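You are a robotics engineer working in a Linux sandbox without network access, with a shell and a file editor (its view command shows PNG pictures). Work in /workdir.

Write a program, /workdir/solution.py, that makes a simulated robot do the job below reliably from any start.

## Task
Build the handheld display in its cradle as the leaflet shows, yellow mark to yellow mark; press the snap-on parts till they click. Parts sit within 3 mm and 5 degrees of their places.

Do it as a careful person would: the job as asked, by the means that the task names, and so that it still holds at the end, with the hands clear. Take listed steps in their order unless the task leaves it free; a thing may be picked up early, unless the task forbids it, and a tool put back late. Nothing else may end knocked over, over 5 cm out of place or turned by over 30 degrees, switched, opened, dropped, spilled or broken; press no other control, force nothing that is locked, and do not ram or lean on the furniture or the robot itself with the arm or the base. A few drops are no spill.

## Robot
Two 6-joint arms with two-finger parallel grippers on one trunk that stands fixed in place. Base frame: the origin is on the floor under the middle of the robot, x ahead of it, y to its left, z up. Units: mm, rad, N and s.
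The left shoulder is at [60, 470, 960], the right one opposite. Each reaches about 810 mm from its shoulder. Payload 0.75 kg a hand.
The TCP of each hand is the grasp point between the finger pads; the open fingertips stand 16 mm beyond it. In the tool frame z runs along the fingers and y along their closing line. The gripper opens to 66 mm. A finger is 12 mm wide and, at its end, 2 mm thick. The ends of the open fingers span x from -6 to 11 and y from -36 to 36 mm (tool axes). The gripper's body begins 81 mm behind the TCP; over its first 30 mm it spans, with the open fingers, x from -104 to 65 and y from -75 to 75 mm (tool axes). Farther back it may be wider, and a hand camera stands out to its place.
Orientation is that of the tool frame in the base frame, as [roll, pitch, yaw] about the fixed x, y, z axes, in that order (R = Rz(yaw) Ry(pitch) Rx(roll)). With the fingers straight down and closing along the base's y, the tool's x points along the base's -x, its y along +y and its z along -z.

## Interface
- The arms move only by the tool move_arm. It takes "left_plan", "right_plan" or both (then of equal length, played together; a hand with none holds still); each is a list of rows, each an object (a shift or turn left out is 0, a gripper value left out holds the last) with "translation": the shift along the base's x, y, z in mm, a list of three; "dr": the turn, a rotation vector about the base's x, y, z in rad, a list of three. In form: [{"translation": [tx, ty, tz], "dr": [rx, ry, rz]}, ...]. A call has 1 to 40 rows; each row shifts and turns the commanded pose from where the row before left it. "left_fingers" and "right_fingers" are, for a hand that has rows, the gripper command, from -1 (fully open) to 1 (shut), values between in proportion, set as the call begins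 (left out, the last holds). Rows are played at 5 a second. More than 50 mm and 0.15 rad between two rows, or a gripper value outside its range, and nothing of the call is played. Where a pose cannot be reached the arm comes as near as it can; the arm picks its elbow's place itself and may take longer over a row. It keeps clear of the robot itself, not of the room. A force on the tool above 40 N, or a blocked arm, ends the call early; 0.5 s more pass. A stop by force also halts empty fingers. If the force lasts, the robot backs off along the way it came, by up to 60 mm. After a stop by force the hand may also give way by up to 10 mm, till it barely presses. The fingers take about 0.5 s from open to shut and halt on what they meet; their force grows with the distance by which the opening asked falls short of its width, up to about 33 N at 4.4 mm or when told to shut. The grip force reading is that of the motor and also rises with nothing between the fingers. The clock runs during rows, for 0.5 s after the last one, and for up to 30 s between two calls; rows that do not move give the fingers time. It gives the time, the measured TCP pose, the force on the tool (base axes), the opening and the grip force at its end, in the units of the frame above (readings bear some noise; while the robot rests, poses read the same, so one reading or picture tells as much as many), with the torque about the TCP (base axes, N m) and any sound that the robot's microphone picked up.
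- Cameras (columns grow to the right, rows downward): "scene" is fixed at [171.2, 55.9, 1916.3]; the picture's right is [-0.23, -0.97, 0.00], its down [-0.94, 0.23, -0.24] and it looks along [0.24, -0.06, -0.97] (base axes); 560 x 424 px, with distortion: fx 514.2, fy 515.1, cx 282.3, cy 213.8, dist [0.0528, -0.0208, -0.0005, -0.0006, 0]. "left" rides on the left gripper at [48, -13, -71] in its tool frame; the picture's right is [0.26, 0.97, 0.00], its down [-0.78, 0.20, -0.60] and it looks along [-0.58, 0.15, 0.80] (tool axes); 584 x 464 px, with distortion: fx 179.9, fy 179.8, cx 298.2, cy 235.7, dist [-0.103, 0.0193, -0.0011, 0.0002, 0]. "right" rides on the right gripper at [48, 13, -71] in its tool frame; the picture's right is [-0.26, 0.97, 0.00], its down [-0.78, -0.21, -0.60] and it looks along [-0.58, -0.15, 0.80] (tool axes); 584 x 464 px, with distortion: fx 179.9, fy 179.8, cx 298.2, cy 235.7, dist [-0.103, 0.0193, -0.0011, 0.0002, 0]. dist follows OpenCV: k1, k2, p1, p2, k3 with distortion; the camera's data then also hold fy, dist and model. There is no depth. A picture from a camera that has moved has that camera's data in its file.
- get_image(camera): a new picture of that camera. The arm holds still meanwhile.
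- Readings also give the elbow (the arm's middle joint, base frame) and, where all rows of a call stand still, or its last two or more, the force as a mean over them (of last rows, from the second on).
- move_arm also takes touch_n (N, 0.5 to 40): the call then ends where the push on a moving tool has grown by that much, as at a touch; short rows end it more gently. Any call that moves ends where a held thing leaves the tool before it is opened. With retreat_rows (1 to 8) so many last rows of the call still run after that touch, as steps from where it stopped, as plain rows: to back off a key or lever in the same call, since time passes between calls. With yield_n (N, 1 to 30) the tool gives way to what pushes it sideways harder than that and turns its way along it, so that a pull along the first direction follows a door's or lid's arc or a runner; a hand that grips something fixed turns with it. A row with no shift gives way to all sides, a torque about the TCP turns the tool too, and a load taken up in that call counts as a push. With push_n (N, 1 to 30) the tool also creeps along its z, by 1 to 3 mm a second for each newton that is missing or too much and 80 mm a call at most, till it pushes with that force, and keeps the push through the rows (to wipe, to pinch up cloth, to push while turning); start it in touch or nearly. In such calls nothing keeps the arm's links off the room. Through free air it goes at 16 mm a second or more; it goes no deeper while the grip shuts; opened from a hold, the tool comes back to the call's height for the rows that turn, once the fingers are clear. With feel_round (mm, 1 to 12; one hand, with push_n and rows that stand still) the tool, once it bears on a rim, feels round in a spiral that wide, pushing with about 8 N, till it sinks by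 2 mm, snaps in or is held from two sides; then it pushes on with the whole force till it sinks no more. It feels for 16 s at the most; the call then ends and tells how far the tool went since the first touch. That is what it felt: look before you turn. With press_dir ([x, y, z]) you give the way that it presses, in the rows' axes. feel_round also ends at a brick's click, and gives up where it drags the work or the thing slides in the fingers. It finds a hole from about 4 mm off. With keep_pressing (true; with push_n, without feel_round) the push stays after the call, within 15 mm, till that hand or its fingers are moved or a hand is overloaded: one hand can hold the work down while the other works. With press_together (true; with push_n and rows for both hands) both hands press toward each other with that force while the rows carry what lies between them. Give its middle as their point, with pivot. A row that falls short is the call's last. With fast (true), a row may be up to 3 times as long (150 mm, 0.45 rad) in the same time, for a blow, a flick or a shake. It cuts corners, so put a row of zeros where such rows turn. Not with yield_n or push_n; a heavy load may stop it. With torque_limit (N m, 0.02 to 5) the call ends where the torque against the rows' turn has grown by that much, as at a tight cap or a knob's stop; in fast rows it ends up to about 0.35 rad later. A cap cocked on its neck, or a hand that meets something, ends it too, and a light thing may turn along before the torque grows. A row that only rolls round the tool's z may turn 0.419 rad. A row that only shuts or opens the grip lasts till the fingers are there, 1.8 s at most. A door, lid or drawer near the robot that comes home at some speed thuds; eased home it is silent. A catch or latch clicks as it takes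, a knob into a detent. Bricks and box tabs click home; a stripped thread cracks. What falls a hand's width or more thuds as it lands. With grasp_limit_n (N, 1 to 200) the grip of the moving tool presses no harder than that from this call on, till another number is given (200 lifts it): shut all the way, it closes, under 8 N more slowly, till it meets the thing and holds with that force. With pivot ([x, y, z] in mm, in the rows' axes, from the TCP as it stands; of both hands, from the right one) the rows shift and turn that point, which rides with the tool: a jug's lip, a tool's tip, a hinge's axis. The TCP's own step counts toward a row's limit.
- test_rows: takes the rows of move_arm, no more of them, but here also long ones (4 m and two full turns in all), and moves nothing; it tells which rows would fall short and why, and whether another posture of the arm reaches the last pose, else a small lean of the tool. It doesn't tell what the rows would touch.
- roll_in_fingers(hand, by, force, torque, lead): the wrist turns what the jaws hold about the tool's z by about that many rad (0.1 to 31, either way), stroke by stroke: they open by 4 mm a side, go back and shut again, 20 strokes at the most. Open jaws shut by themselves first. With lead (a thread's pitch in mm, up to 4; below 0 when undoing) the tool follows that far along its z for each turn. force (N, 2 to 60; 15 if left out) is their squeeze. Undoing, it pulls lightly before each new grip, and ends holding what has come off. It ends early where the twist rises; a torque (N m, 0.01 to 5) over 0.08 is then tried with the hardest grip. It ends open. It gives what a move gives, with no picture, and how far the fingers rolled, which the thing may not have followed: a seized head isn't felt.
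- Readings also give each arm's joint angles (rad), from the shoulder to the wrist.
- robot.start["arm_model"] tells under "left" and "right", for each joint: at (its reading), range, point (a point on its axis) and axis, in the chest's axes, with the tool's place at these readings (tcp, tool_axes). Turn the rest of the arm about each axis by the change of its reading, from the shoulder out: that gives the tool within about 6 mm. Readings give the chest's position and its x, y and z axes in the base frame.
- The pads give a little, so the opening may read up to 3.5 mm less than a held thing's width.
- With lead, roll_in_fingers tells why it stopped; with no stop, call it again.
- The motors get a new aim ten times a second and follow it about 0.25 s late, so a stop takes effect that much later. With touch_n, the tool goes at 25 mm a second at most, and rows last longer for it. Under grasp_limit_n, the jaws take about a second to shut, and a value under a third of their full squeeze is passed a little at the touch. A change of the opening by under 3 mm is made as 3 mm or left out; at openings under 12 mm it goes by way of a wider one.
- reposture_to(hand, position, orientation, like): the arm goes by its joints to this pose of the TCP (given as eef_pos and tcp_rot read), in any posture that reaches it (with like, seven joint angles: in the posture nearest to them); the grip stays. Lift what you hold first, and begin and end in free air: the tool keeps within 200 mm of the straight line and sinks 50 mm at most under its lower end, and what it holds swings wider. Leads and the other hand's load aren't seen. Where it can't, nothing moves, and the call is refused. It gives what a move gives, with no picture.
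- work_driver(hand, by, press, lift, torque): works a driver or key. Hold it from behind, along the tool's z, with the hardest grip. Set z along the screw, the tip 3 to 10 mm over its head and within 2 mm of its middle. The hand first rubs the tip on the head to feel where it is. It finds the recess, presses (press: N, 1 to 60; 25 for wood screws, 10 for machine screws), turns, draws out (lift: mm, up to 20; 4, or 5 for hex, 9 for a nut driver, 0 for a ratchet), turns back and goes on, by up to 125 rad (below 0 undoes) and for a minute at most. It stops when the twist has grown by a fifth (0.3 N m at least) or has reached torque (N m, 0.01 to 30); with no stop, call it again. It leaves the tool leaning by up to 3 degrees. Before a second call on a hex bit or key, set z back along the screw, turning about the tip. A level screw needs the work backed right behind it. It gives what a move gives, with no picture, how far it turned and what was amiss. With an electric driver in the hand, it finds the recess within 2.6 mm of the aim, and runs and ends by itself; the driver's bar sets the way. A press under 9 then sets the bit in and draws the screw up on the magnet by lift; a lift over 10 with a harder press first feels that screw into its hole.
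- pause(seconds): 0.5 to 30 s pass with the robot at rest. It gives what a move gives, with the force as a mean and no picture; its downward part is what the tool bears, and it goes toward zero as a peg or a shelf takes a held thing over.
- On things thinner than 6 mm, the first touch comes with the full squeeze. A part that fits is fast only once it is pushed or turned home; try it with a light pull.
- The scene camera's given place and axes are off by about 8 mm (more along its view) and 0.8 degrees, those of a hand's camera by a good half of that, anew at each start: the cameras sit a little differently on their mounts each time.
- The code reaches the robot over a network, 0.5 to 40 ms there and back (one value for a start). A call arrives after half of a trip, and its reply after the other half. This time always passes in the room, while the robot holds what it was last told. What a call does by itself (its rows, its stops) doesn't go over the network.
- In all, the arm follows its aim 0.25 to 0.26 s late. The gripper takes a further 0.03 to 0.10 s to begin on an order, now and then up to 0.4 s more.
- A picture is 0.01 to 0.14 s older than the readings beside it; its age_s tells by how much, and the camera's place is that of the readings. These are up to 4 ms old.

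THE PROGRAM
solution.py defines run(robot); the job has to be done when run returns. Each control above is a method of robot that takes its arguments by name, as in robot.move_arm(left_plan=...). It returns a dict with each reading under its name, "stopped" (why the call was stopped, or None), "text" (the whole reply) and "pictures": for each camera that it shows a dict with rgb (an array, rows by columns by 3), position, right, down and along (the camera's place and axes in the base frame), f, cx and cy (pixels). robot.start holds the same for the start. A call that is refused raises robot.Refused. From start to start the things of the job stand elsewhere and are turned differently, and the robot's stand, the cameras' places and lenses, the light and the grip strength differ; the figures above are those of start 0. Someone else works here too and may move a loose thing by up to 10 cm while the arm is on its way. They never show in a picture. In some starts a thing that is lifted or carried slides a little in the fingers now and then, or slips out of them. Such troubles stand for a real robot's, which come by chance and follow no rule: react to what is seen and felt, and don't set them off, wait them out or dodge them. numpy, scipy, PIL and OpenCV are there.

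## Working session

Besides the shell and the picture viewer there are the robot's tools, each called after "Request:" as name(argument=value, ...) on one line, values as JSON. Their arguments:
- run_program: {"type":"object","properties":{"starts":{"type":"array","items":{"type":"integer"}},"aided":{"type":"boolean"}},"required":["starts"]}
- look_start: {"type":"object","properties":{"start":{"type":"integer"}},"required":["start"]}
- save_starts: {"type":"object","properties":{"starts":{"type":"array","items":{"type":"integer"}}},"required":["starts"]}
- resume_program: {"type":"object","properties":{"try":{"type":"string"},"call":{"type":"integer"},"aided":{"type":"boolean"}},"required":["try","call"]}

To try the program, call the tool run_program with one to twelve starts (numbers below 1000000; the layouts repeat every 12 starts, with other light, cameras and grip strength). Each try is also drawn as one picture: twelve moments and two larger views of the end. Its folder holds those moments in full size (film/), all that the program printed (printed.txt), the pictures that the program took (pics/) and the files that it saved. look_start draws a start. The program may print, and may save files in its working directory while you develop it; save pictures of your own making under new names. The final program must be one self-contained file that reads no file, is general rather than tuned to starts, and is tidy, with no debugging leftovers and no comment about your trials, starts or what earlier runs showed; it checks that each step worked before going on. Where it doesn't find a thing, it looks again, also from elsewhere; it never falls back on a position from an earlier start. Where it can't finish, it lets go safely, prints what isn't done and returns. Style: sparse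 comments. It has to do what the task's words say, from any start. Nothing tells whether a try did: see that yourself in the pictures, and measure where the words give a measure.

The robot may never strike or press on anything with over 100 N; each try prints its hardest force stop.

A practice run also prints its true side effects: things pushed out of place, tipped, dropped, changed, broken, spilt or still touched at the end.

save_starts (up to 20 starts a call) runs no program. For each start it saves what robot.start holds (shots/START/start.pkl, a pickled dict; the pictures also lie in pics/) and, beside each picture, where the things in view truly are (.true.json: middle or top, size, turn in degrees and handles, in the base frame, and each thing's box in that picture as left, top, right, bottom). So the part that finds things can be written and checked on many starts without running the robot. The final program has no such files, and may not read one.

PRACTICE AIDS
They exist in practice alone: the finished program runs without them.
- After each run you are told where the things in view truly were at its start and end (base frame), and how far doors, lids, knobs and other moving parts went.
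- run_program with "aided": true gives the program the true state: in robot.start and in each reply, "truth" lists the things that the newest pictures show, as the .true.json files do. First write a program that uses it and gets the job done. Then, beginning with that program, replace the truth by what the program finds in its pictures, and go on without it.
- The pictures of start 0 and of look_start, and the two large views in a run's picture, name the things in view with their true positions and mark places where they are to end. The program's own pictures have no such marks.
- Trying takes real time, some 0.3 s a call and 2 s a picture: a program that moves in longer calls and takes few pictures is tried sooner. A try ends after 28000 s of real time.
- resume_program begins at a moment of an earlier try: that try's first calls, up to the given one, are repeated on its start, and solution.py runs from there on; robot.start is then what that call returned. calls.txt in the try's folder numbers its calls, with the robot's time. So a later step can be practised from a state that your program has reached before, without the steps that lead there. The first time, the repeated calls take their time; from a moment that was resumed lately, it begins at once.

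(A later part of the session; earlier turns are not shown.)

```bash
cd /workdir && cat src/d_vision.py src/e_belief.py
```

```text
# ---------------------------------------------------------------- fitting models to pictures

class View:
    """A picture, its lens and the best known pose of its camera."""
    lenses = {}

    def __init__(self, picture):
        self.rgb = np.asarray(picture["rgb"], np.float32)
        self.f = np.array([picture["f"], picture.get("fy", picture["f"])])
        self.c = np.array([picture["cx"], picture["cy"]])
        self.dist = np.array(picture.get("dist", [0] * 5), float)
        self.size = np.array(self.rgb.shape[1::-1])
        axes = np.array([picture["right"], picture["down"], picture["along"]], float).T
        self.T = pose(picture["position"], Rotation.from_matrix(axes).as_matrix())
        self.blurred = {}

    def pixels(self, q):
        z = np.maximum(q[..., 2], 0.2 * norm(q[..., :2]) + 1e-6)
        x, y = q[..., 0] / z, q[..., 1] / z
        k1, k2, p1, p2, k3 = self.dist
        r = x * x + y * y
        gain = 1 + r * (k1 + r * (k2 + r * k3))
        return np.stack([x * gain + 2 * p1 * x * y + p2 * (r + 2 * x * x),
                         y * gain + 2 * p2 * x * y + p1 * (r + 2 * y * y)], -1) * self.f + self.c

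    def project(self, pts):
        return self.pixels(apply(inv(self.T), pts))

    def rays(self, uv):
        key = (*self.f, *self.c, *self.dist)
        if key not in self.lenses:
            grid = np.stack(np.meshgrid(*map(np.arange, self.size)), -1).reshape(-1, 1, 2).astype(np.float32)
            K = np.array([[self.f[0], 0, self.c[0]], [0, self.f[1], self.c[1]], [0, 0, 1]])
            xy = cv2.undistortPointsIter(grid, K, self.dist, None, None, (cv2.TERM_CRITERIA_COUNT, 30, 0))
            self.lenses[key] = xy.reshape(*self.size[::-1], 2)
        xy = lookup(self.lenses[key], uv).astype(float)
        d = np.concatenate([xy, np.ones_like(xy[..., :1])], -1) @ self.T[:3, :3].T
        return d / norm(d)[..., None]

    def shows(self, uv, margin=3):
        """The gripper's body may fill the lowest fifth of a picture."""
        return ((uv > margin) & (uv < self.size * [1, 0.8] - 1 - margin)).all(-1)

    def image(self, scale):
        if scale not in self.blurred:
            self.blurred[scale] = cv2.GaussianBlur(self.rgb, (0, 0), 0.6 * scale) if scale > 1 else self.rgb
        return self.blurred[scale]


def lookup(image, uv):
    pts = np.asarray(uv, np.float32).reshape(-1, 2)
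    padded = np.vstack([pts, np.zeros((1024 - len(pts) % 1024, 2), np.float32)]).reshape(-1, 1024, 2)
    out = cv2.remap(image, padded, None, cv2.INTER_LINEAR, borderMode=cv2.BORDER_REPLICATE)
    return out.reshape(-1, *image.shape[2:])[:len(pts)].reshape(*np.shape(uv)[:-1], *image.shape[2:])


class Edges:
    """The visible edge points of the bodies in `group`, each with the colour profile expected across it."""
    TAPS = np.arange(-3.25, 3.3, 0.5)

    def __init__(self, view, group, others=(), scale=1, most=900):
        self.view, self.scale, eye = view, scale, view.T[:3, 3]
        parts = []
        for index, (shape, T) in enumerate(group):
            sight = shape.pts - apply(inv(T), eye)
            k = np.flatnonzero(shape.sharp | ((shape.n0 * sight).sum(1) * (shape.n1 * sight).sum(1) < 0))
            parts.append(np.c_[apply(T, shape.pts[k]), shape.along[k] @ T[:3, :3].T, np.full(len(k), index), k])
        parts = np.vstack(parts)
        parts = parts[view.shows(view.project(parts[:, :3]), 4 * scale)]
        scene = [*group, *others]
        sight = parts[:, :3] - eye
        parts = parts[cast(scene, eye, sight / norm(sight)[:, None])[0] > norm(sight) - 0.7]
        uv = view.project(parts[:, :3])
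        tangent = (view.project(parts[:, :3] + 0.01 * parts[:, 3:6]) - uv) * 100
        length = norm(tangent) + 1e-6
        spacing = max(2.0 * scale, length.sum() / most)
        keep = np.diff(np.cumsum(np.minimum(length / spacing, 1)) // 1, prepend=0) > 0
        parts, uv, tangent = parts[keep], uv[keep], (tangent / length[:, None])[keep]
        normal = tangent[:, ::-1] * [1, -1]

        taps = uv[:, None] + normal[:, None] * self.TAPS[:, None] * scale
        depth, colour, owner = cast(scene, eye, view.rays(taps).reshape(-1, 3))
        depth, owner = depth.reshape(-1, 14), owner.reshape(-1, 14)
        far = norm(parts[:, :3] - eye)[:, None]
        own = ((owner == parts[:, 6:7]) & (np.abs(depth - far) < 0.03 * scale * far))[:, 6:8].any(1)
        covered = ((owner >= len(group)) & (depth < far - 1) | (owner == -2)).any(1) | ~view.shows(taps, 0).all(1)
        colour = colour.reshape(-1, 14, 3)
        step = norm(colour[:, 7] - colour[:, 6])
        slope = gaussian_filter1d(np.diff(colour, axis=1), 1.7, axis=1, mode="constant")
        k = own & ~covered & (step > 8)
        self.pts, self.source = parts[k, :3], parts[k, 6:].astype(int)
        self.uv, self.normal, self.tangent, self.slope = uv[k], normal[k], tangent[k], slope[k]
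        self.contrast = np.sqrt((self.slope ** 2).sum((1, 2)))
        self.weight = self.contrast / (self.contrast + 25)

    def response(self, reach):
        """How well each profile matches the picture at shifts of half a scaled pixel, within +-reach steps."""
        along = np.arange(-reach - 6.5, reach + 7) * 0.5 * self.scale
        line = self.uv[:, None] + self.normal[:, None] * along[:, None]
        image = self.view.image(self.scale)
        seen = sum(lookup(image, line + self.tangent[:, None] * k * self.scale) for k in (-0.8, 0, 0.8)) / 3
        seen = sliding_window_view(np.diff(seen, axis=1), 13, axis=1)
        window = np.exp(-0.5 * (np.arange(-6, 7) / 4.0) ** 2).astype(np.float32)
        match = np.einsum("nscw,nwc->ns", seen, (self.slope * window[:, None]).astype(np.float32))
        energy = np.einsum("nscw,w->ns", seen * seen, window)
        expected = np.sqrt(np.einsum("nwc,w->n", self.slope ** 2, window))[:, None]
        match = match / expected / np.sqrt(energy + 4 + (0.2 * expected) ** 2)
        return np.where(self.view.shows(line[:, 6:-7], 0), match, 0)

    def bleed(self):
        """Which way, and how much, each edge is pushed by a bright side that is overexposed."""
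        behind, ahead = (lookup(self.view.rgb, self.uv + side * 2.5 * self.normal).mean(1) for side in SIDES)
        return np.clip((behind - ahead) / 60, -1, 1) * np.clip((np.maximum(behind, ahead) - 225) / 25, 0.25, 1)

    def jacobian(self, frame):
        """Pixels across each edge for a small twist of the group in `frame`."""
        local = apply(inv(frame), self.pts)
        steps = np.diag([0.01] * 3 + [1e-4] * 3)
        return np.stack([((self.view.project(apply(frame @ twist(d), local)) - self.uv) * self.normal).sum(1) / d.sum()
                         for d in steps], 1)


def peaks(table, centre, width):
    """Per row: place (in steps from the middle) and height of the best peak near `centre`."""
    reach = table.shape[1] // 2
    steps = np.arange(-reach, reach + 1)
    is_peak = np.zeros(table.shape, bool)
    is_peak[:, 1:-1] = (table[:, 1:-1] >= table[:, :-2]) & (table[:, 1:-1] > table[:, 2:])
    best = np.where(is_peak, table * np.exp(-0.5 * ((steps - centre[:, None]) / width) ** 2), 0).argmax(1)
    best, rows = np.clip(best, 1, 2 * reach - 1), np.arange(len(table))
    a, b, c = table[rows, best - 1], table[rows, best], table[rows, best + 1]
    return (best - reach + np.clip(0.5 * (a - c) / np.minimum(a - 2 * b + c, -1e-6), -1, 1),
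            np.where(is_peak[rows, best], np.maximum(b, 0), 0))


def search(table, J, weight, spread):
    """The twist within the prior `spread` that puts most edges on a response."""
    reach, rows, rng = table.shape[1] // 2, np.arange(len(table)), np.random.default_rng(0)
    gain = np.pad(np.maximum(table, 0) ** 2 * weight[:, None], ((0, 0), (1, 1))) / weight.sum()
    gain, J = gaussian_filter1d(gain, 1.0, axis=1), (J @ spread).astype(np.float32)
    best = np.zeros((1, 6))
    for width in (1.1, 0.45, 0.2, 0.08):
        trial = np.vstack([best, best[rng.integers(len(best), size=1200)] + width * rng.standard_normal((1200, 6))])
        index = np.clip(np.rint(trial.astype(np.float32) @ J.T).astype(int) + reach + 1, 0, 2 * reach + 2)
        best = trial[np.argsort(0.004 * (trial ** 2).sum(1) - gain[rows, index].sum(1))[:12]]
    return spread @ best[0]


BLEED = 0.8


class Fit:
    """Moves `group` as one body till its edges lie on the picture's.

    `doubt` is the covariance of a twist in `frame` beforehand. The picture alone says: info @ twist = pull.
    """

    def __init__(self, view, group, frame, doubt, others=()):
        doubt = doubt + np.diag([1e-4] * 3 + [1e-8] * 3)
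        prior, spread = np.linalg.inv(doubt), root(doubt)
        self.frame, self.score, self.count = frame, 0.0, 0
        play = norm(spread[:3]).max() * view.f[0] / norm(frame[:3, 3] - view.T[:3, 3])
        size = np.ptp(view.project(np.vstack([apply(T, s.corners) for s, T in group])), axis=0).min()
        scales = (4, 2, 1, 1) if play > 6 and size > 60 else (2, 1, 1) if play > 1.5 and size > 25 else (1, 1)
        for stage, scale in enumerate(scales):
            move = self.frame @ inv(frame)
            edges = Edges(view, [(s, move @ T) for s, T in group], others, scale, 350 if scale > 1 else 800)
            self.count = len(edges.pts)
            if self.count < 5:
                self.score = 0.0
                break
            J = edges.jacobian(self.frame) * 2 / scale
            reach = int(np.clip(2.6 * norm(J @ spread).max(), 8, 40)) if stage == 0 else 8
            table = edges.response(reach)
            if group[0][0].glossy:
                table = np.maximum(table, -0.75 * table)
            d = np.r_[search(table, J, edges.weight, spread) if stage == 0 else np.zeros(6), BLEED]
            J, belief = np.c_[J, edges.bleed() / scale], block_diag(prior, BLEED ** -2)
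            expected = np.r_[-untwist(inv(frame) @ self.frame), BLEED]
            for width in (3.0, 2.5, 2.0, 1.5, 1.5):
                at, height = peaks(table, J @ d, 1.5 * width)
                w = edges.weight * height ** 2 / (1 + ((at - J @ d) / width) ** 2) ** 2 * min(1.0, 60 / self.count)
                info = (J.T * w) @ J
                d = np.linalg.solve(info + belief, (J.T * w) @ at + belief @ expected)
            self.frame = self.frame @ twist(d[:6])
            self.info = info[:6, :6] - np.outer(info[6, :6], info[6, :6]) / (info[6, 6] + belief[6, 6])
            self.pull = (self.info + prior) @ untwist(inv(frame) @ self.frame)
            self.edges, self.miss, self.bled = edges, (at - J @ d) * scale / 2, d[6]
            self.agree = height * np.exp(-0.5 * (self.miss / (0.9 * scale)) ** 2)
            self.score = float(self.agree @ edges.weight / edges.weight.sum())


def tint(rgb):
    rgb = np.asarray(rgb, float) + 15
    return rgb / rgb.sum(-1, keepdims=True) - 1 / 3


def colours(view, shape, T, others):
    """Seen and expected colours at points on a body, and which points lie on it and which beside it."""
    uv = view.project(apply(T, shape.corners))
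    low, high = uv.min(0), uv.max(0)
    uv = np.stack(np.meshgrid(*np.linspace(low - 4, high + 4, 40).T), -1).reshape(-1, 2)
    uv = uv[view.shows(uv)]
    _, expected, owner = cast([(shape, T), *others], view.T[:3, 3], view.rays(uv))
    return lookup(view.rgb, uv), expected, owner == 0, (owner != 0) & (expected.max(1) > 20)


def shaded(view, shape, T, others):
    """The shape as dim as it looks in the shadow of the fingers."""
    seen, expected, on, _ = colours(view, shape, T, others)
    shape = copy(shape)
    if on.sum() > 60:
        shape.light = np.clip(np.median(seen[on].sum(1) / expected[on].sum(1)), 0.2, 1)
    return shape


def likeness(view, shape, T, others):
    seen, expected, on, beside = colours(view, shape, T, others)
    if on.sum() < 60:
        return 0.0
    light = np.log((seen.sum(1) + 60) / (expected.sum(1) + 60))
    seen, expected = tint(seen), tint(expected)
    strength = np.clip((seen * expected).sum(1) / (norm(expected) ** 2 + 1e-6), 0.55, 1.4)
    match = np.exp(-(norm(seen - strength[:, None] * expected) / 0.07) ** 2 - (light / 0.9) ** 2)
    _, hue, share = np.unique(np.rint(expected[on] * 7) @ (1, 10, 100), return_inverse=True, return_counts=True)
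    return np.average(match[on], weights=share[hue] ** -0.6) * (0.5 + 0.5 * match[beside].sum() / max(beside.sum(), 1))


def slopes(image):
    """Colour gradients along x and y, of unit length where they are strong."""
    image = cv2.GaussianBlur(np.asarray(image, np.float32), (0, 0), 1.0)
    gx, gy = cv2.Sobel(image, -1, 1, 0, scale=1 / 8), cv2.Sobel(image, -1, 0, 1, scale=1 / 8)
    size = np.sqrt((gx * gx + gy * gy).sum(2, keepdims=True) + 12)
    return gx / size, gy / size


def sketch(bodies, eye, centre, cells):
    """The colours that `eye` would see through a level grid round `centre`."""
    rays = np.stack([*np.meshgrid(cells, cells), np.zeros((len(cells),) * 2)], -1).reshape(-1, 3) + centre - eye
    return cast(bodies, eye, rays / norm(rays)[:, None])[1].reshape(len(cells), -1, 3).astype(np.float32)


def sightings(view, shape, foot, ground, period, count):
    """The flat poses at which the body best matches the picture, laid out on the plane of the body's top."""
    radius, eye, top = norm(shape.corners[:, :2]).max(), view.T[:3, 3], foot + shape.face
    step = float(np.clip(radius / 14, 1.3, 4))
    half, reach = int(radius / step) + (4 if period else 9), 1.1 * (eye[2] - top) + radius
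    cells, span = np.arange(-half, half + 1) * step, np.arange(-reach - 8 * step, reach + 8 * step, step)
    pts = np.stack([*np.meshgrid(eye[0] + span, eye[1] + span), np.full((len(span),) * 2, top)], -1)
    uv, mask = view.project(pts), np.ones(view.rgb.shape[:2], np.float32)
    for solid, U in ((solid, U) for s, U in view.fingers for solid in s.solids):
        cv2.fillConvexPoly(mask, cv2.convexHull(view.project(apply(U, solid.pts)).astype(np.int32)), 0)
    clear = (view.shows(uv) * lookup(cv2.erode(mask, np.ones((9, 9))), uv))[..., None]
    seen = [g * clear for g in slopes(lookup(view.image(2 if step > 2 else 1), uv))]
    pts = pts[half:-half, half:-half]
    best, turn = np.zeros(pts.shape[:2], np.float32), np.zeros(pts.shape[:2])

    def match(plan, rows, columns):
        model = slopes(plan)
        window = np.s_[rows[0]:rows[-1] + len(cells), columns[0]:columns[-1] + len(cells)]
        return (sum(cv2.matchTemplate(a[window], b, cv2.TM_CCORR) for a, b in zip(seen, model))
                / (np.square(model).sum() + 10))

    def bodies(x, y):
        return [(shape, flat(x, y, foot)), *((s, flat(x, y, foot) @ U) for s, U in ground)]

    everywhere = np.arange(len(pts))
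    if period:
        plan = sketch(bodies(0, 0), np.array([0, 0, top + 3000]), (0, 0, top), cells)
        for yaw in np.arange(0, period, 2 * step / radius):
            M = cv2.getRotationMatrix2D((half, half), -yaw / DEG, 1)
            score = match(cv2.warpAffine(plan, M, plan.shape[:2], borderMode=cv2.BORDER_REPLICATE), *[everywhere] * 2)
            best, turn = np.maximum(best, score), np.where(score > best, yaw, turn)
    else:
        for rows, columns in product(np.array_split(everywhere, 6), repeat=2):
            centre = pts[rows[len(rows) // 2], columns[len(columns) // 2]]
            best[np.ix_(rows, columns)] = match(sketch(bodies(*centre[:2]), eye, centre, cells), rows, columns)
    found = []
    for _ in range(count):
        row, column = np.unravel_index(best.argmax(), best.shape)
        if best[row, column] > 0.15:
            found.append(flat(*pts[row, column, :2], foot, turn[row, column]))
        cv2.circle(best, (int(column), int(row)), int(0.6 * radius / step) + 3, 0, -1)
    return found


# ---------------------------------------------------------------- what is known

class Belief:
    """One Kalman filter over the errors of both arms and of every thing's pose."""

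    def __init__(self):
        self.P, self.members = np.zeros((0, 0)), []

    def join(self, member, sigmas):
        n = len(self.P)
        self.P = block_diag(self.P, np.diag(np.square(sigmas)))
        self.members.append(member)
        return slice(n, len(self.P))

    def rows(self, *blocks):
        H = np.zeros((len(blocks[0][1]), len(self.P)))
        for slot, block in blocks:
            H[:, slot] += block
        return H

    def loosen(self, slot, sigmas):
        self.P[slot, slot] += np.diag(np.square(sigmas))

    def rewrite(self, slot, H):
        """The errors in `slot` become H times the present errors."""
        self.P[slot] = H @ self.P
        self.P[:, slot] = self.P @ H.T

    def update(self, H, miss, noise):
        gain = np.linalg.solve(H @ self.P @ H.T + noise, H @ self.P).T
        change = gain @ miss
        self.P -= gain @ H @ self.P
        self.P = (self.P + self.P.T) / 2
        for member in self.members:
            member.correct(change[member.slot])
```

```bash
cd /workdir && cat src/f_arm.py src/g_scene.py
```

```text
# ---------------------------------------------------------------- one arm

class Trouble(Exception):
    """A step did not work."""


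class Lost(Trouble):
    """A part is not where it should be."""


class Arm:
    """An arm with its calibration. Joint angles `q` are as the motors read; poses are of the true fingers."""
    # joint offsets, shoulder and elbow sag, twists of base and tool, a twist that only holds near by, the camera's mount
    DOUBT = np.r_[[0.04] * 6, 0.01, 0.01, [3] * 3, [0.008] * 3, [2] * 3, [0.008] * 3, [0.35] * 3, [0.002] * 3,
                  5, 5, 8, [0.012] * 3]
    LOCAL, MOUNT = slice(20, 26), slice(26, 32)
    LONGEST = 597
    FRICTION = np.array([2.6, 0, 6, 2.7, 4.5, 2.5]) / 1000
    PLAY = np.array([2.7, 24, 7.4, 2, 3.9, 3.4]) / 1000
    GAIN = np.array([0.62, 0.92, 0.8, 0.68, 0.62, 0.8])
    CREEP = np.array([0.11, 0, 0.08, 0.16, 0.2, 0.09])
    STIFFNESS = np.array([240, 240, 227, 190, 190, 190]) * 1000
    REVERSAL = np.array([0.8, 0.5, 3, 2, 2, 2]) / 1000
    SCATTER = np.array([1.5, 2, 2, 2.5, 3, 3]) / 1000

    def __init__(self, robot, side, belief):
        self.robot, self.side, self.belief = robot, side, belief
        self.sign = 1 if side == "left" else -1
        model, chest = robot.start["arm_model"][side], np.array(robot.start["chest position"])
        self.real = [i for i, (low, high) in enumerate(model["range"]) if high > low]
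        self.zero, self.range, points, axes = (np.array(model[k])[self.real] for k in ("at", "range", "point", "axis"))
        self.points, self.axes = points + chest, axes / norm(axes)[:, None]
        self.tool = pose(model["tcp"] + chest, Rotation.from_matrix(np.transpose(model["tool_axes"])).as_matrix())
        self.mount = inv(self.stated_pose(robot.start)) @ View(robot.start["pictures"][side]).T
        self.errors, self.slot = np.zeros(len(self.DOUBT)), belief.join(self, self.DOUBT)
        self.trail, self.shoulder_play = np.array([0, 5, 7, -1, 0, 0]) / 1000, 0.045
        self.way, self.strain = np.zeros(6), np.zeros(6)
        self.command, self.adrift, self.clicked = None, False, False
        self.read(robot.start)
        self.last_look = self.hand()

    def correct(self, change):
        self.errors += change

    def chain(self, q):
        """The tool pose that the robot reckons with, and its Jacobian."""
        T, centres, axes = np.eye(4), np.empty((6, 3)), np.empty((6, 3))
        for i, angle in enumerate(q - self.zero):
            centres[i], axes[i] = apply(T, self.points[i]), T[:3, :3] @ self.axes[i]
            R = rotation(self.axes[i] * angle)
            T = T @ pose(self.points[i] - R @ self.points[i], R)
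        T = T @ self.tool
        return T, np.c_[np.cross(axes, T[:3, 3] - centres), axes].T

    def hand(self, q=None, errors=None):
        q, e = self.q if q is None else q, self.errors if errors is None else errors
        sag = np.r_[0, e[6] * (np.sin(q[1]) - 0.7), e[7] * (np.sin(q[1] + q[2]) - 1), 0, 0, 0]
        base = pose(self.points[1])
        return base @ twist(e[8:14]) @ inv(base) @ self.chain(q + e[:6] + sag)[0] @ twist(e[14:20]) @ twist(e[20:26])

    def camera(self, errors=None):
        e = self.errors if errors is None else errors
        return self.hand(errors=e) @ self.mount @ twist(e[self.MOUNT])

    def sensitivity(self, frame, in_hand):
        """How each of the arm's errors makes a body at `frame` seem twisted to the camera."""
        T = self.camera()
        steps = np.diag(self.DOUBT) * 1e-3
        J = np.array([untwist(inv(T) @ self.camera(self.errors + d)) / d.sum() for d in steps]).T
        if in_hand:
            J[:, :self.MOUNT.start] = 0
        return -adjoint(inv(frame) @ T) @ J

    def look(self):
        keep = 0.9 * np.exp(-norm(gap(self.last_look, self.hand()) * LEVER) / 150)
        slot = slice(self.slot.start + self.LOCAL.start, self.slot.start + self.LOCAL.stop)
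        self.belief.rewrite(slot, self.belief.rows((slot, keep * np.eye(6))))
        self.belief.loosen(slot, np.sqrt(1 - keep ** 2) * self.DOUBT[self.LOCAL])
        self.errors[self.LOCAL] *= keep
        self.last_look = self.hand()
        view = View(self.call("get_image", camera=self.side)["pictures"][self.side])
        view.T, view.fingers = self.camera(), self.fingers()
        return view

    def joints(self, goal, seed, model=None):
        q = np.array(seed, float)
        for _ in range(40):
            T, J = self.chain(q)
            miss = gap(model(q) if model else T, goal)
            if np.abs(miss * LEVER).max() < 0.005:
                return q
            J = J * LEVER[:, None]
            step = np.linalg.solve(J.T @ J + 25 * np.eye(6), J.T @ (miss * LEVER))
            q += step * min(1, 0.5 / np.abs(step).max())
            q[2] = max(q[2], 0.25)
        return None

    def solve(self, goal, spare=0):
        """Joint angles well within the arm's limits that put the fingers at `goal`, or None."""
        wrist = apply(goal, (0, 0, -200)) - self.points[1]
        if norm(wrist) > self.LONGEST + 15:
            return None
        waist = -self.sign * np.arctan2(wrist[1], wrist[0])
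        roll = wrap(waist + self.sign * np.arctan2(-goal[1, 0], -goal[0, 0]))
        q = self.joints(goal, (waist, 0.5, 1.1, 0, 1.4, roll), self.hand)
        if q is None:
            return None
        q = wrap(q)
        wrist = apply(self.chain(q)[0], (0, 0, -200)) - self.points[1]
        within = (q > self.range[:, 0] + 0.015) & (q < self.range[:, 1] - 0.015)
        return q if within.all() and norm(wrist) < self.LONGEST - spare else None

    def call(self, control, **arguments):
        reply = getattr(self.robot, control)(**arguments)
        heard = " ".join(line for line in reply["text"].splitlines() if line.startswith("heard"))
        if "snap" in heard or "pop" in heard:
            self.clicked = heard.rfind("snap") > heard.rfind("pop")
        return reply

    def stated_pose(self, reply):
        turn = Rotation.from_euler("xyz", reply[self.side + "_tcp_rot"])
        return pose(reply[self.side + "_eef_pos"], turn.as_matrix())

    def read(self, reply):
        """The joint readings are coarse, so the tool's pose refines them."""
        angles = np.array(reply[self.side + "_joint angles"])[self.real]
        T, J = self.chain(angles)
        weight = 1 / np.array([0.05] * 3 + [0.0007] * 3) ** 2
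        miss = gap(T, self.stated_pose(reply))
        self.q = angles + np.linalg.solve((J.T * weight) @ J + np.eye(6) / 0.0005 ** 2, (J.T * weight) @ miss)
        self.opening = reply[self.side + "_gripper_width"]
        self.force = np.array(reply[self.side + "_contact_force"])
        self.reply = reply

    def lag(self, q, way):
        """How far the joints rest from their command after turning the given way."""
        lag = self.trail - self.FRICTION * way
        lag[1] += self.shoulder_play * self.load(q) * (1 - way[1]) / 2
        return lag

    @staticmethod
    def load(q):
        return 0.2 + 0.45 * np.sin(q[1] + 0.2) + 0.35 * np.sin(q[1] + q[2])

    def take_control(self, q):
        """Goes to `q` in free air, after which the robot's commanded pose is known."""
        self.aim, self.command, self.adrift = q, q - self.lag(q, self.way), False
        T, like = self.chain(self.command)[0], np.zeros(7)
        like[self.real] = q
        self.read(self.call("reposture_to", hand=self.side, position=T[:3, 3].tolist(), like=like.tolist(),
                            orientation=Rotation.from_matrix(T[:3, :3]).as_euler("xyz").tolist()))

    def lose_control(self):
        self.aim, self.command, self.adrift = self.q, self.q - self.lag(self.q, self.way), True

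    def sense(self, trust):
        """The force reading shows how far the shoulder and the elbow have taken up their play."""
        shoulder, elbow = -self.force @ self.chain(self.q)[1][:3, 1:3] / self.STIFFNESS[1:3]
        surprise = elbow + 0.0025 - self.strain[2]
        self.strain[2] += surprise * np.clip(abs(surprise) / 0.018, trust, 0.8)
        if shoulder < -0.005:
            self.strain[1] = min(self.strain[1], self.PLAY[1] + shoulder)

    def play(self, rows, **options):
        """Returns whether all rows were played."""
        self.read(self.call("move_arm", **{self.side + "_plan": rows}, **options))
        if self.reply["stopped"]:
            say("  STOP", self.reply["stopped"][:110])
            self.lose_control()
            if "left the tool" in self.reply["stopped"]:
                raise Lost("the part slipped from the fingers")
        return not self.reply["stopped"]

    def send(self, commands, **options):
        if any(q is None for q in commands):
            raise Trouble("a pose is out of reach")
        rows, T = [], self.chain(self.command)[0]
        for q in commands:
            step, T = gap(T, self.chain(q)[0]), self.chain(q)[0]
            count = int(max(norm(step[:3]) / 49, norm(step[3:]) / 0.148)) + 1
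            rows += [{"translation": (step[:3] / count).tolist(), "dr": (step[3:] / count).tolist()}] * count
        if not all(self.play(rows[i:i + 40], **options) for i in range(0, len(rows), 40)):
            return False
        self.command = commands[-1]
        return True

    def follow(self, path):
        """Drives through the joint angles in `path`, with each joint's friction taken up ahead."""
        self.aim = np.r_[self.q[0], self.aim[1:]]
        self.way[0] = 0
        commands = []
        for q in path:
            way = np.clip(self.way + (q - self.aim) / self.REVERSAL, -1, 1)
            if abs(way[1] - self.way[1]) > 0.5:
                commands.append(self.aim - self.lag(self.aim, way))
            self.aim, self.way = q, way
            commands.append(q - self.lag(q, way))
        if not self.send([*commands, commands[-1]]):
            raise Trouble("the %s arm met something" % self.side)
        if self.adrift:
            self.take_control(self.aim)
        J = self.chain(self.q)[1] / np.array([0.4] * 3 + [0.006] * 3)[:, None]
        miss = 0.6 * np.linalg.solve(J.T @ J + np.diag(self.SCATTER ** -2), J.T @ J @ (self.q - self.aim))
        if self.way[1] < 0.9:
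            self.shoulder_play += 0.36 * (self.q - self.aim)[1] * (self.way[1] < -0.9)
            miss *= [0, 0, 0.2, 0.2, 0.2, 0.2]
        self.trail += miss * [0.3, 1, 1, 1, 1, 1]
        self.strain = self.PLAY * self.way
        self.sense(0.42)

    def nudge(self, point, target):
        """One short step down that brings `point` of the hand to `target`, allowing for the joints' play.

        The commanded orientation stays as it is, because any turn scatters the arm by a millimetre.
        """
        before, command, (T, J) = self.q, self.command, self.chain(self.command)
        miss, per_mm = target - apply(self.hand(), point), np.linalg.inv(J)[:, :3]
        effect = np.array([apply(self.hand(before + d), point) - target + miss for d in 1e-3 * np.eye(6)]) * 1e3
        shift, rng = miss, np.random.default_rng(0)
        for width in (4, 1.2, 0.3):
            trial = np.vstack([shift, shift + width * rng.standard_normal((1500, 3))])
            strain = self.strain + trial @ per_mm.T
            turned = self.GAIN * (strain - np.clip(strain, -self.PLAY, self.PLAY)) + self.CREEP * strain
            risk = np.c_[0.1 * (trial - miss * [0, 0, 1]), 80 * np.maximum(self.PLAY[1] - strain[:, 1], 0),
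                         0.5 * np.minimum(np.abs(strain[:, 2]) / self.PLAY[2], 1.15) ** 2]
            shift = trial[norm(np.c_[(turned @ effect - miss) * [1, 1, 0.5], risk]).argmin()]
        self.send([self.joints(shifted(T, shift), command)])
        turned = self.q - before
        limit, slid = self.PLAY + 0.12 * np.abs(turned), np.minimum(np.abs(turned) / 0.0025, 1)
        self.strain = np.clip(self.strain + self.command - command - turned, -limit, limit)
        self.strain += 0.66 * slid * (np.sign(turned) * limit - self.strain)
        self.sense(0.22)
        self.aim, self.way = self.q, np.where(slid > 0.3, np.sign(turned), self.way)

    def shift(self, d):
        self.send([self.joints(shifted(self.chain(self.command)[0], d), self.command)])
        self.aim = self.q

    def bear(self, force, shifts=np.zeros((3, 3))):
        """The robot itself keeps a downward push through the shifts, which leaves its command unknown."""
        self.play([{"translation": d.tolist()} for d in shifts], push_n=force, press_dir=[0, 0, -1])
        self.lose_control()

    def press(self, point):
        """Leans straight down on `point` of the hand, harder and harder till it clicks, and eases off again."""
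        rest, start, down = self.command, apply(self.hand(), point), np.array([0, 0, -1])
        wrench = np.r_[down, np.cross(start - self.hand()[:3, 3], down)]
        per_newton = wrench @ self.chain(self.q)[1] / self.STIFFNESS
        for force in range(4, 54, 4):
            done = self.send([rest + force * per_newton] * 2)
            say("   press", force, apply(self.hand(), point) - start, "F", self.force)
            if self.clicked or not done or norm((apply(self.hand(), point) - start)[:2]) > 4:
                break
        if done:
            self.send([rest + share * force * per_newton for share in (0.75, 0.5, 0.25, 0, 0)])
        self.aim = self.q

    def move(self, goal, pace=30):
        """Moves the fingers to `goal`, at `pace` mm a row, their height changing evenly."""
        q = self.solve(goal)
        if q is None:
            raise Trouble("a pose is out of reach")
        if norm(gap(self.hand(self.aim), self.hand())[:3]) > 4:
            self.aim = self.q
        start = self.hand(self.aim)
        count = int(1.4 * max(norm(gap(start, goal)[:3]) / pace, np.abs(q - self.aim).max() / 0.1)) + 1
        path = []
        for s in (1 - np.cos(np.arange(1, count + 1) * np.pi / count)) / 2:
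            between = self.aim + s * (q - self.aim)
            if count > 3:
                rise = start[2, 3] + s * (goal[2, 3] - start[2, 3]) - self.hand(between)[2, 3]
                bend = np.array([0, 1, 0, 0, -1, 0])
                between = between + bend * rise / (self.chain(between)[1][2] @ bend)
            path.append(between)
        self.follow(path)

    def fingers(self):
        T = self.hand()
        return [(shape, T @ pose((0, side * self.opening / 2, 0))) for side, shape in zip(SIDES, FINGERS)]

    def set_opening(self, opening, rows=3, **options):
        options[self.side + "_fingers"] = float(np.clip(1 - opening / 33, -1, 1))
        self.send([self.command] * rows, **options)


# ---------------------------------------------------------------- the things and how they are seen

class Thing:
    """A body whose pose `T` is given in the base frame, or in the tool frame while a hand holds it."""

    def __init__(self, belief, kind, T):
        self.become(kind)
        self.T, self.holder, self.parent, self.home = T, None, None, None
        self.slot = belief.join(self, [2, 2, 0.4, 0.003, 0.003, 0.03 if self.period else 1e-4])

    def become(self, kind):
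        self.kind, self.shape = kind, SHAPES[kind]
        self.ground, self.period = WAITING[kind][1:]

    def correct(self, change):
        self.T = self.T @ twist(change)

    def pose(self):
        return self.holder.hand() @ self.T if self.holder else self.T

    def rests_on(self, other):
        return self is other or self.parent is not None and self.parent.rests_on(other)


class Scene:
    def __init__(self, robot):
        self.belief, self.things = Belief(), []
        self.arms = [Arm(robot, side, self.belief) for side in ("left", "right")]

    def add(self, kind, T):
        self.things.append(Thing(self.belief, kind, T))
        return self.things[-1]

    def bodies(self, without=None):
        return [(t.shape, t.pose()) for t in self.things if t is not without]

    def loosen(self, thing, sigmas):
        """The thing may have shifted, and with it all that rests on it."""
        G = self.belief.rows(*((t.slot, adjoint(inv(t.pose()) @ thing.pose()).T)
                               for t in self.things if t.rests_on(thing))).T * sigmas
        self.belief.P += G @ G.T

    def reset(self, thing, T, sigmas, parent=None, holder=None):
        """Gives the thing a new pose, known to `sigmas` relative to its parent."""
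        thing.T, thing.parent, thing.holder = T, parent, holder
        tie = (parent.slot, adjoint(inv(T) @ parent.T)) if parent else (thing.slot, np.zeros((6, 6)))
        self.belief.rewrite(thing.slot, self.belief.rows(tie))
        self.belief.loosen(thing.slot, sigmas)

    @staticmethod
    def evidence(fit, view):
        """The twist that a fit reports, and its covariance with what the models leave out."""
        doubt = np.linalg.inv(fit.info + np.diag([1 / 60 ** 2] * 3 + [1.0] * 3))
        sight = apply(inv(fit.frame), view.T[:3, 3])
        blur = 0.25 / (norm(fit.edges.uv.std(0)) + 1)
        floor = np.diag(np.square([0.1 + 0.0008 * norm(sight)] * 3 + [0.003 + 0.6 * blur] * 2 + [0.002]))
        floor[:3, :3] += np.outer(sight, sight) * (0.001 + blur) ** 2
        return doubt @ fit.pull, doubt + floor

    def measure(self, arm, view, thing, slack=np.zeros(6), least=0.4):
        """Refines the belief with the thing's edges in `view`. If they disagree, it has moved by up to `slack`."""
        frame, view.T = thing.pose(), arm.camera()
        H = self.belief.rows((thing.slot, np.eye(6)), (arm.slot, arm.sensitivity(frame, thing.holder is arm)))
        known = H @ self.belief.P @ H.T
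        others = [*self.bodies(thing), *arm.fingers(), *((s, frame @ T) for s, T in thing.ground)]
        shape = shaded(view, thing.shape, frame, others) if thing.holder else thing.shape
        fit = Fit(view, [(shape, frame)], frame, known + np.diag(np.square(slack) + FUZZ ** 2), others)
        thing.fit = fit
        if fit.count < 8 or fit.score < least:
            return False
        miss, noise = self.evidence(fit, view)
        thing.surprise = miss @ np.linalg.solve(known + noise, miss)
        if miss @ np.linalg.solve(known + noise + np.diag(np.square(slack) + FUZZ ** 2), miss) > 22:
            return False
        if thing.surprise > 16:
            self.loosen(thing, slack)
        self.belief.update(H, miss, noise)
        return True

    def fit_fingers(self, arm, view):
        """Finds the camera's place on the gripper from the fingers in its picture."""
        hand, fingers = arm.hand(), arm.fingers()
        H = self.belief.rows((arm.slot, arm.sensitivity(hand, True)))
        known, view.T = H @ self.belief.P @ H.T, arm.camera()
        seeds = [np.zeros(6)]
        if np.trace(known) > 9:
            seeds += [side * np.r_[d, 0, 0, 0] for d in root(known[:3, :3]).T * 1.3 for side in SIDES]
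        fits = [Fit(view, [(s, hand @ twist(d) @ inv(hand) @ T) for s, T in fingers], hand @ twist(d),
                    known + np.diag(FUZZ ** 2), self.bodies()) for d in seeds]
        fit, seed = max(zip(fits, seeds), key=lambda pair: pair[0].score)
        arm.fit = fit
        if fit.score > 0.4:
            miss, noise = self.evidence(fit, view)
            self.belief.update(H, miss + seed, noise)
        return fit.score > 0.4

    def candidates(self, arm, view, kind, foot=None):
        """Places where `view` shows a part of this kind, each with a mark for how surely."""
        (usual, ground, period), shape, found = WAITING[kind], SHAPES[kind], []
        foot, ground, lie = (usual, ground, (1, 0.005, 0.005)) if foot is None else (foot, [], (3, 0.03, 0.03))
        radius = norm(shape.high[:2])
        for first in sightings(view, shape, foot, ground, period, 9 if radius < 18 else 4):
            S = arm.sensitivity(first, False)
            doubt = S @ self.belief.P[arm.slot, arm.slot] @ S.T + np.diag(np.square([50, 50, *lie, 1]))
            near = np.array([3, 3, np.inf, np.inf, np.inf, max(0.06, 1.7 / radius) if period else 1e-3])
            doubt = np.linalg.inv(np.linalg.inv(doubt) + np.diag(near ** -2))
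            for T in (first, first @ flat(0, 0, 0, np.pi))[:2 if period > np.pi else 1]:
                fit = Fit(view, [(shape, T)], T, doubt, [*view.fingers, *((s, T @ U) for s, U in ground)])
                if fit.score > 0.3:
                    others = [*view.fingers, *((s, fit.frame @ U) for s, U in ground)]
                    whole = view.shows(view.project(apply(fit.frame, shape.corners))).mean()
                    mark = fit.score * likeness(view, shape, fit.frame, others) * whole * fit.count / (fit.count + 4)
                    found.append((mark, flat(*fit.frame[:2, 3], foot, yaw_of(fit.frame)), view))
        return found


FUZZ = np.array([0.3, 0.3, 0.5, 0.005, 0.005, 0.004])
```

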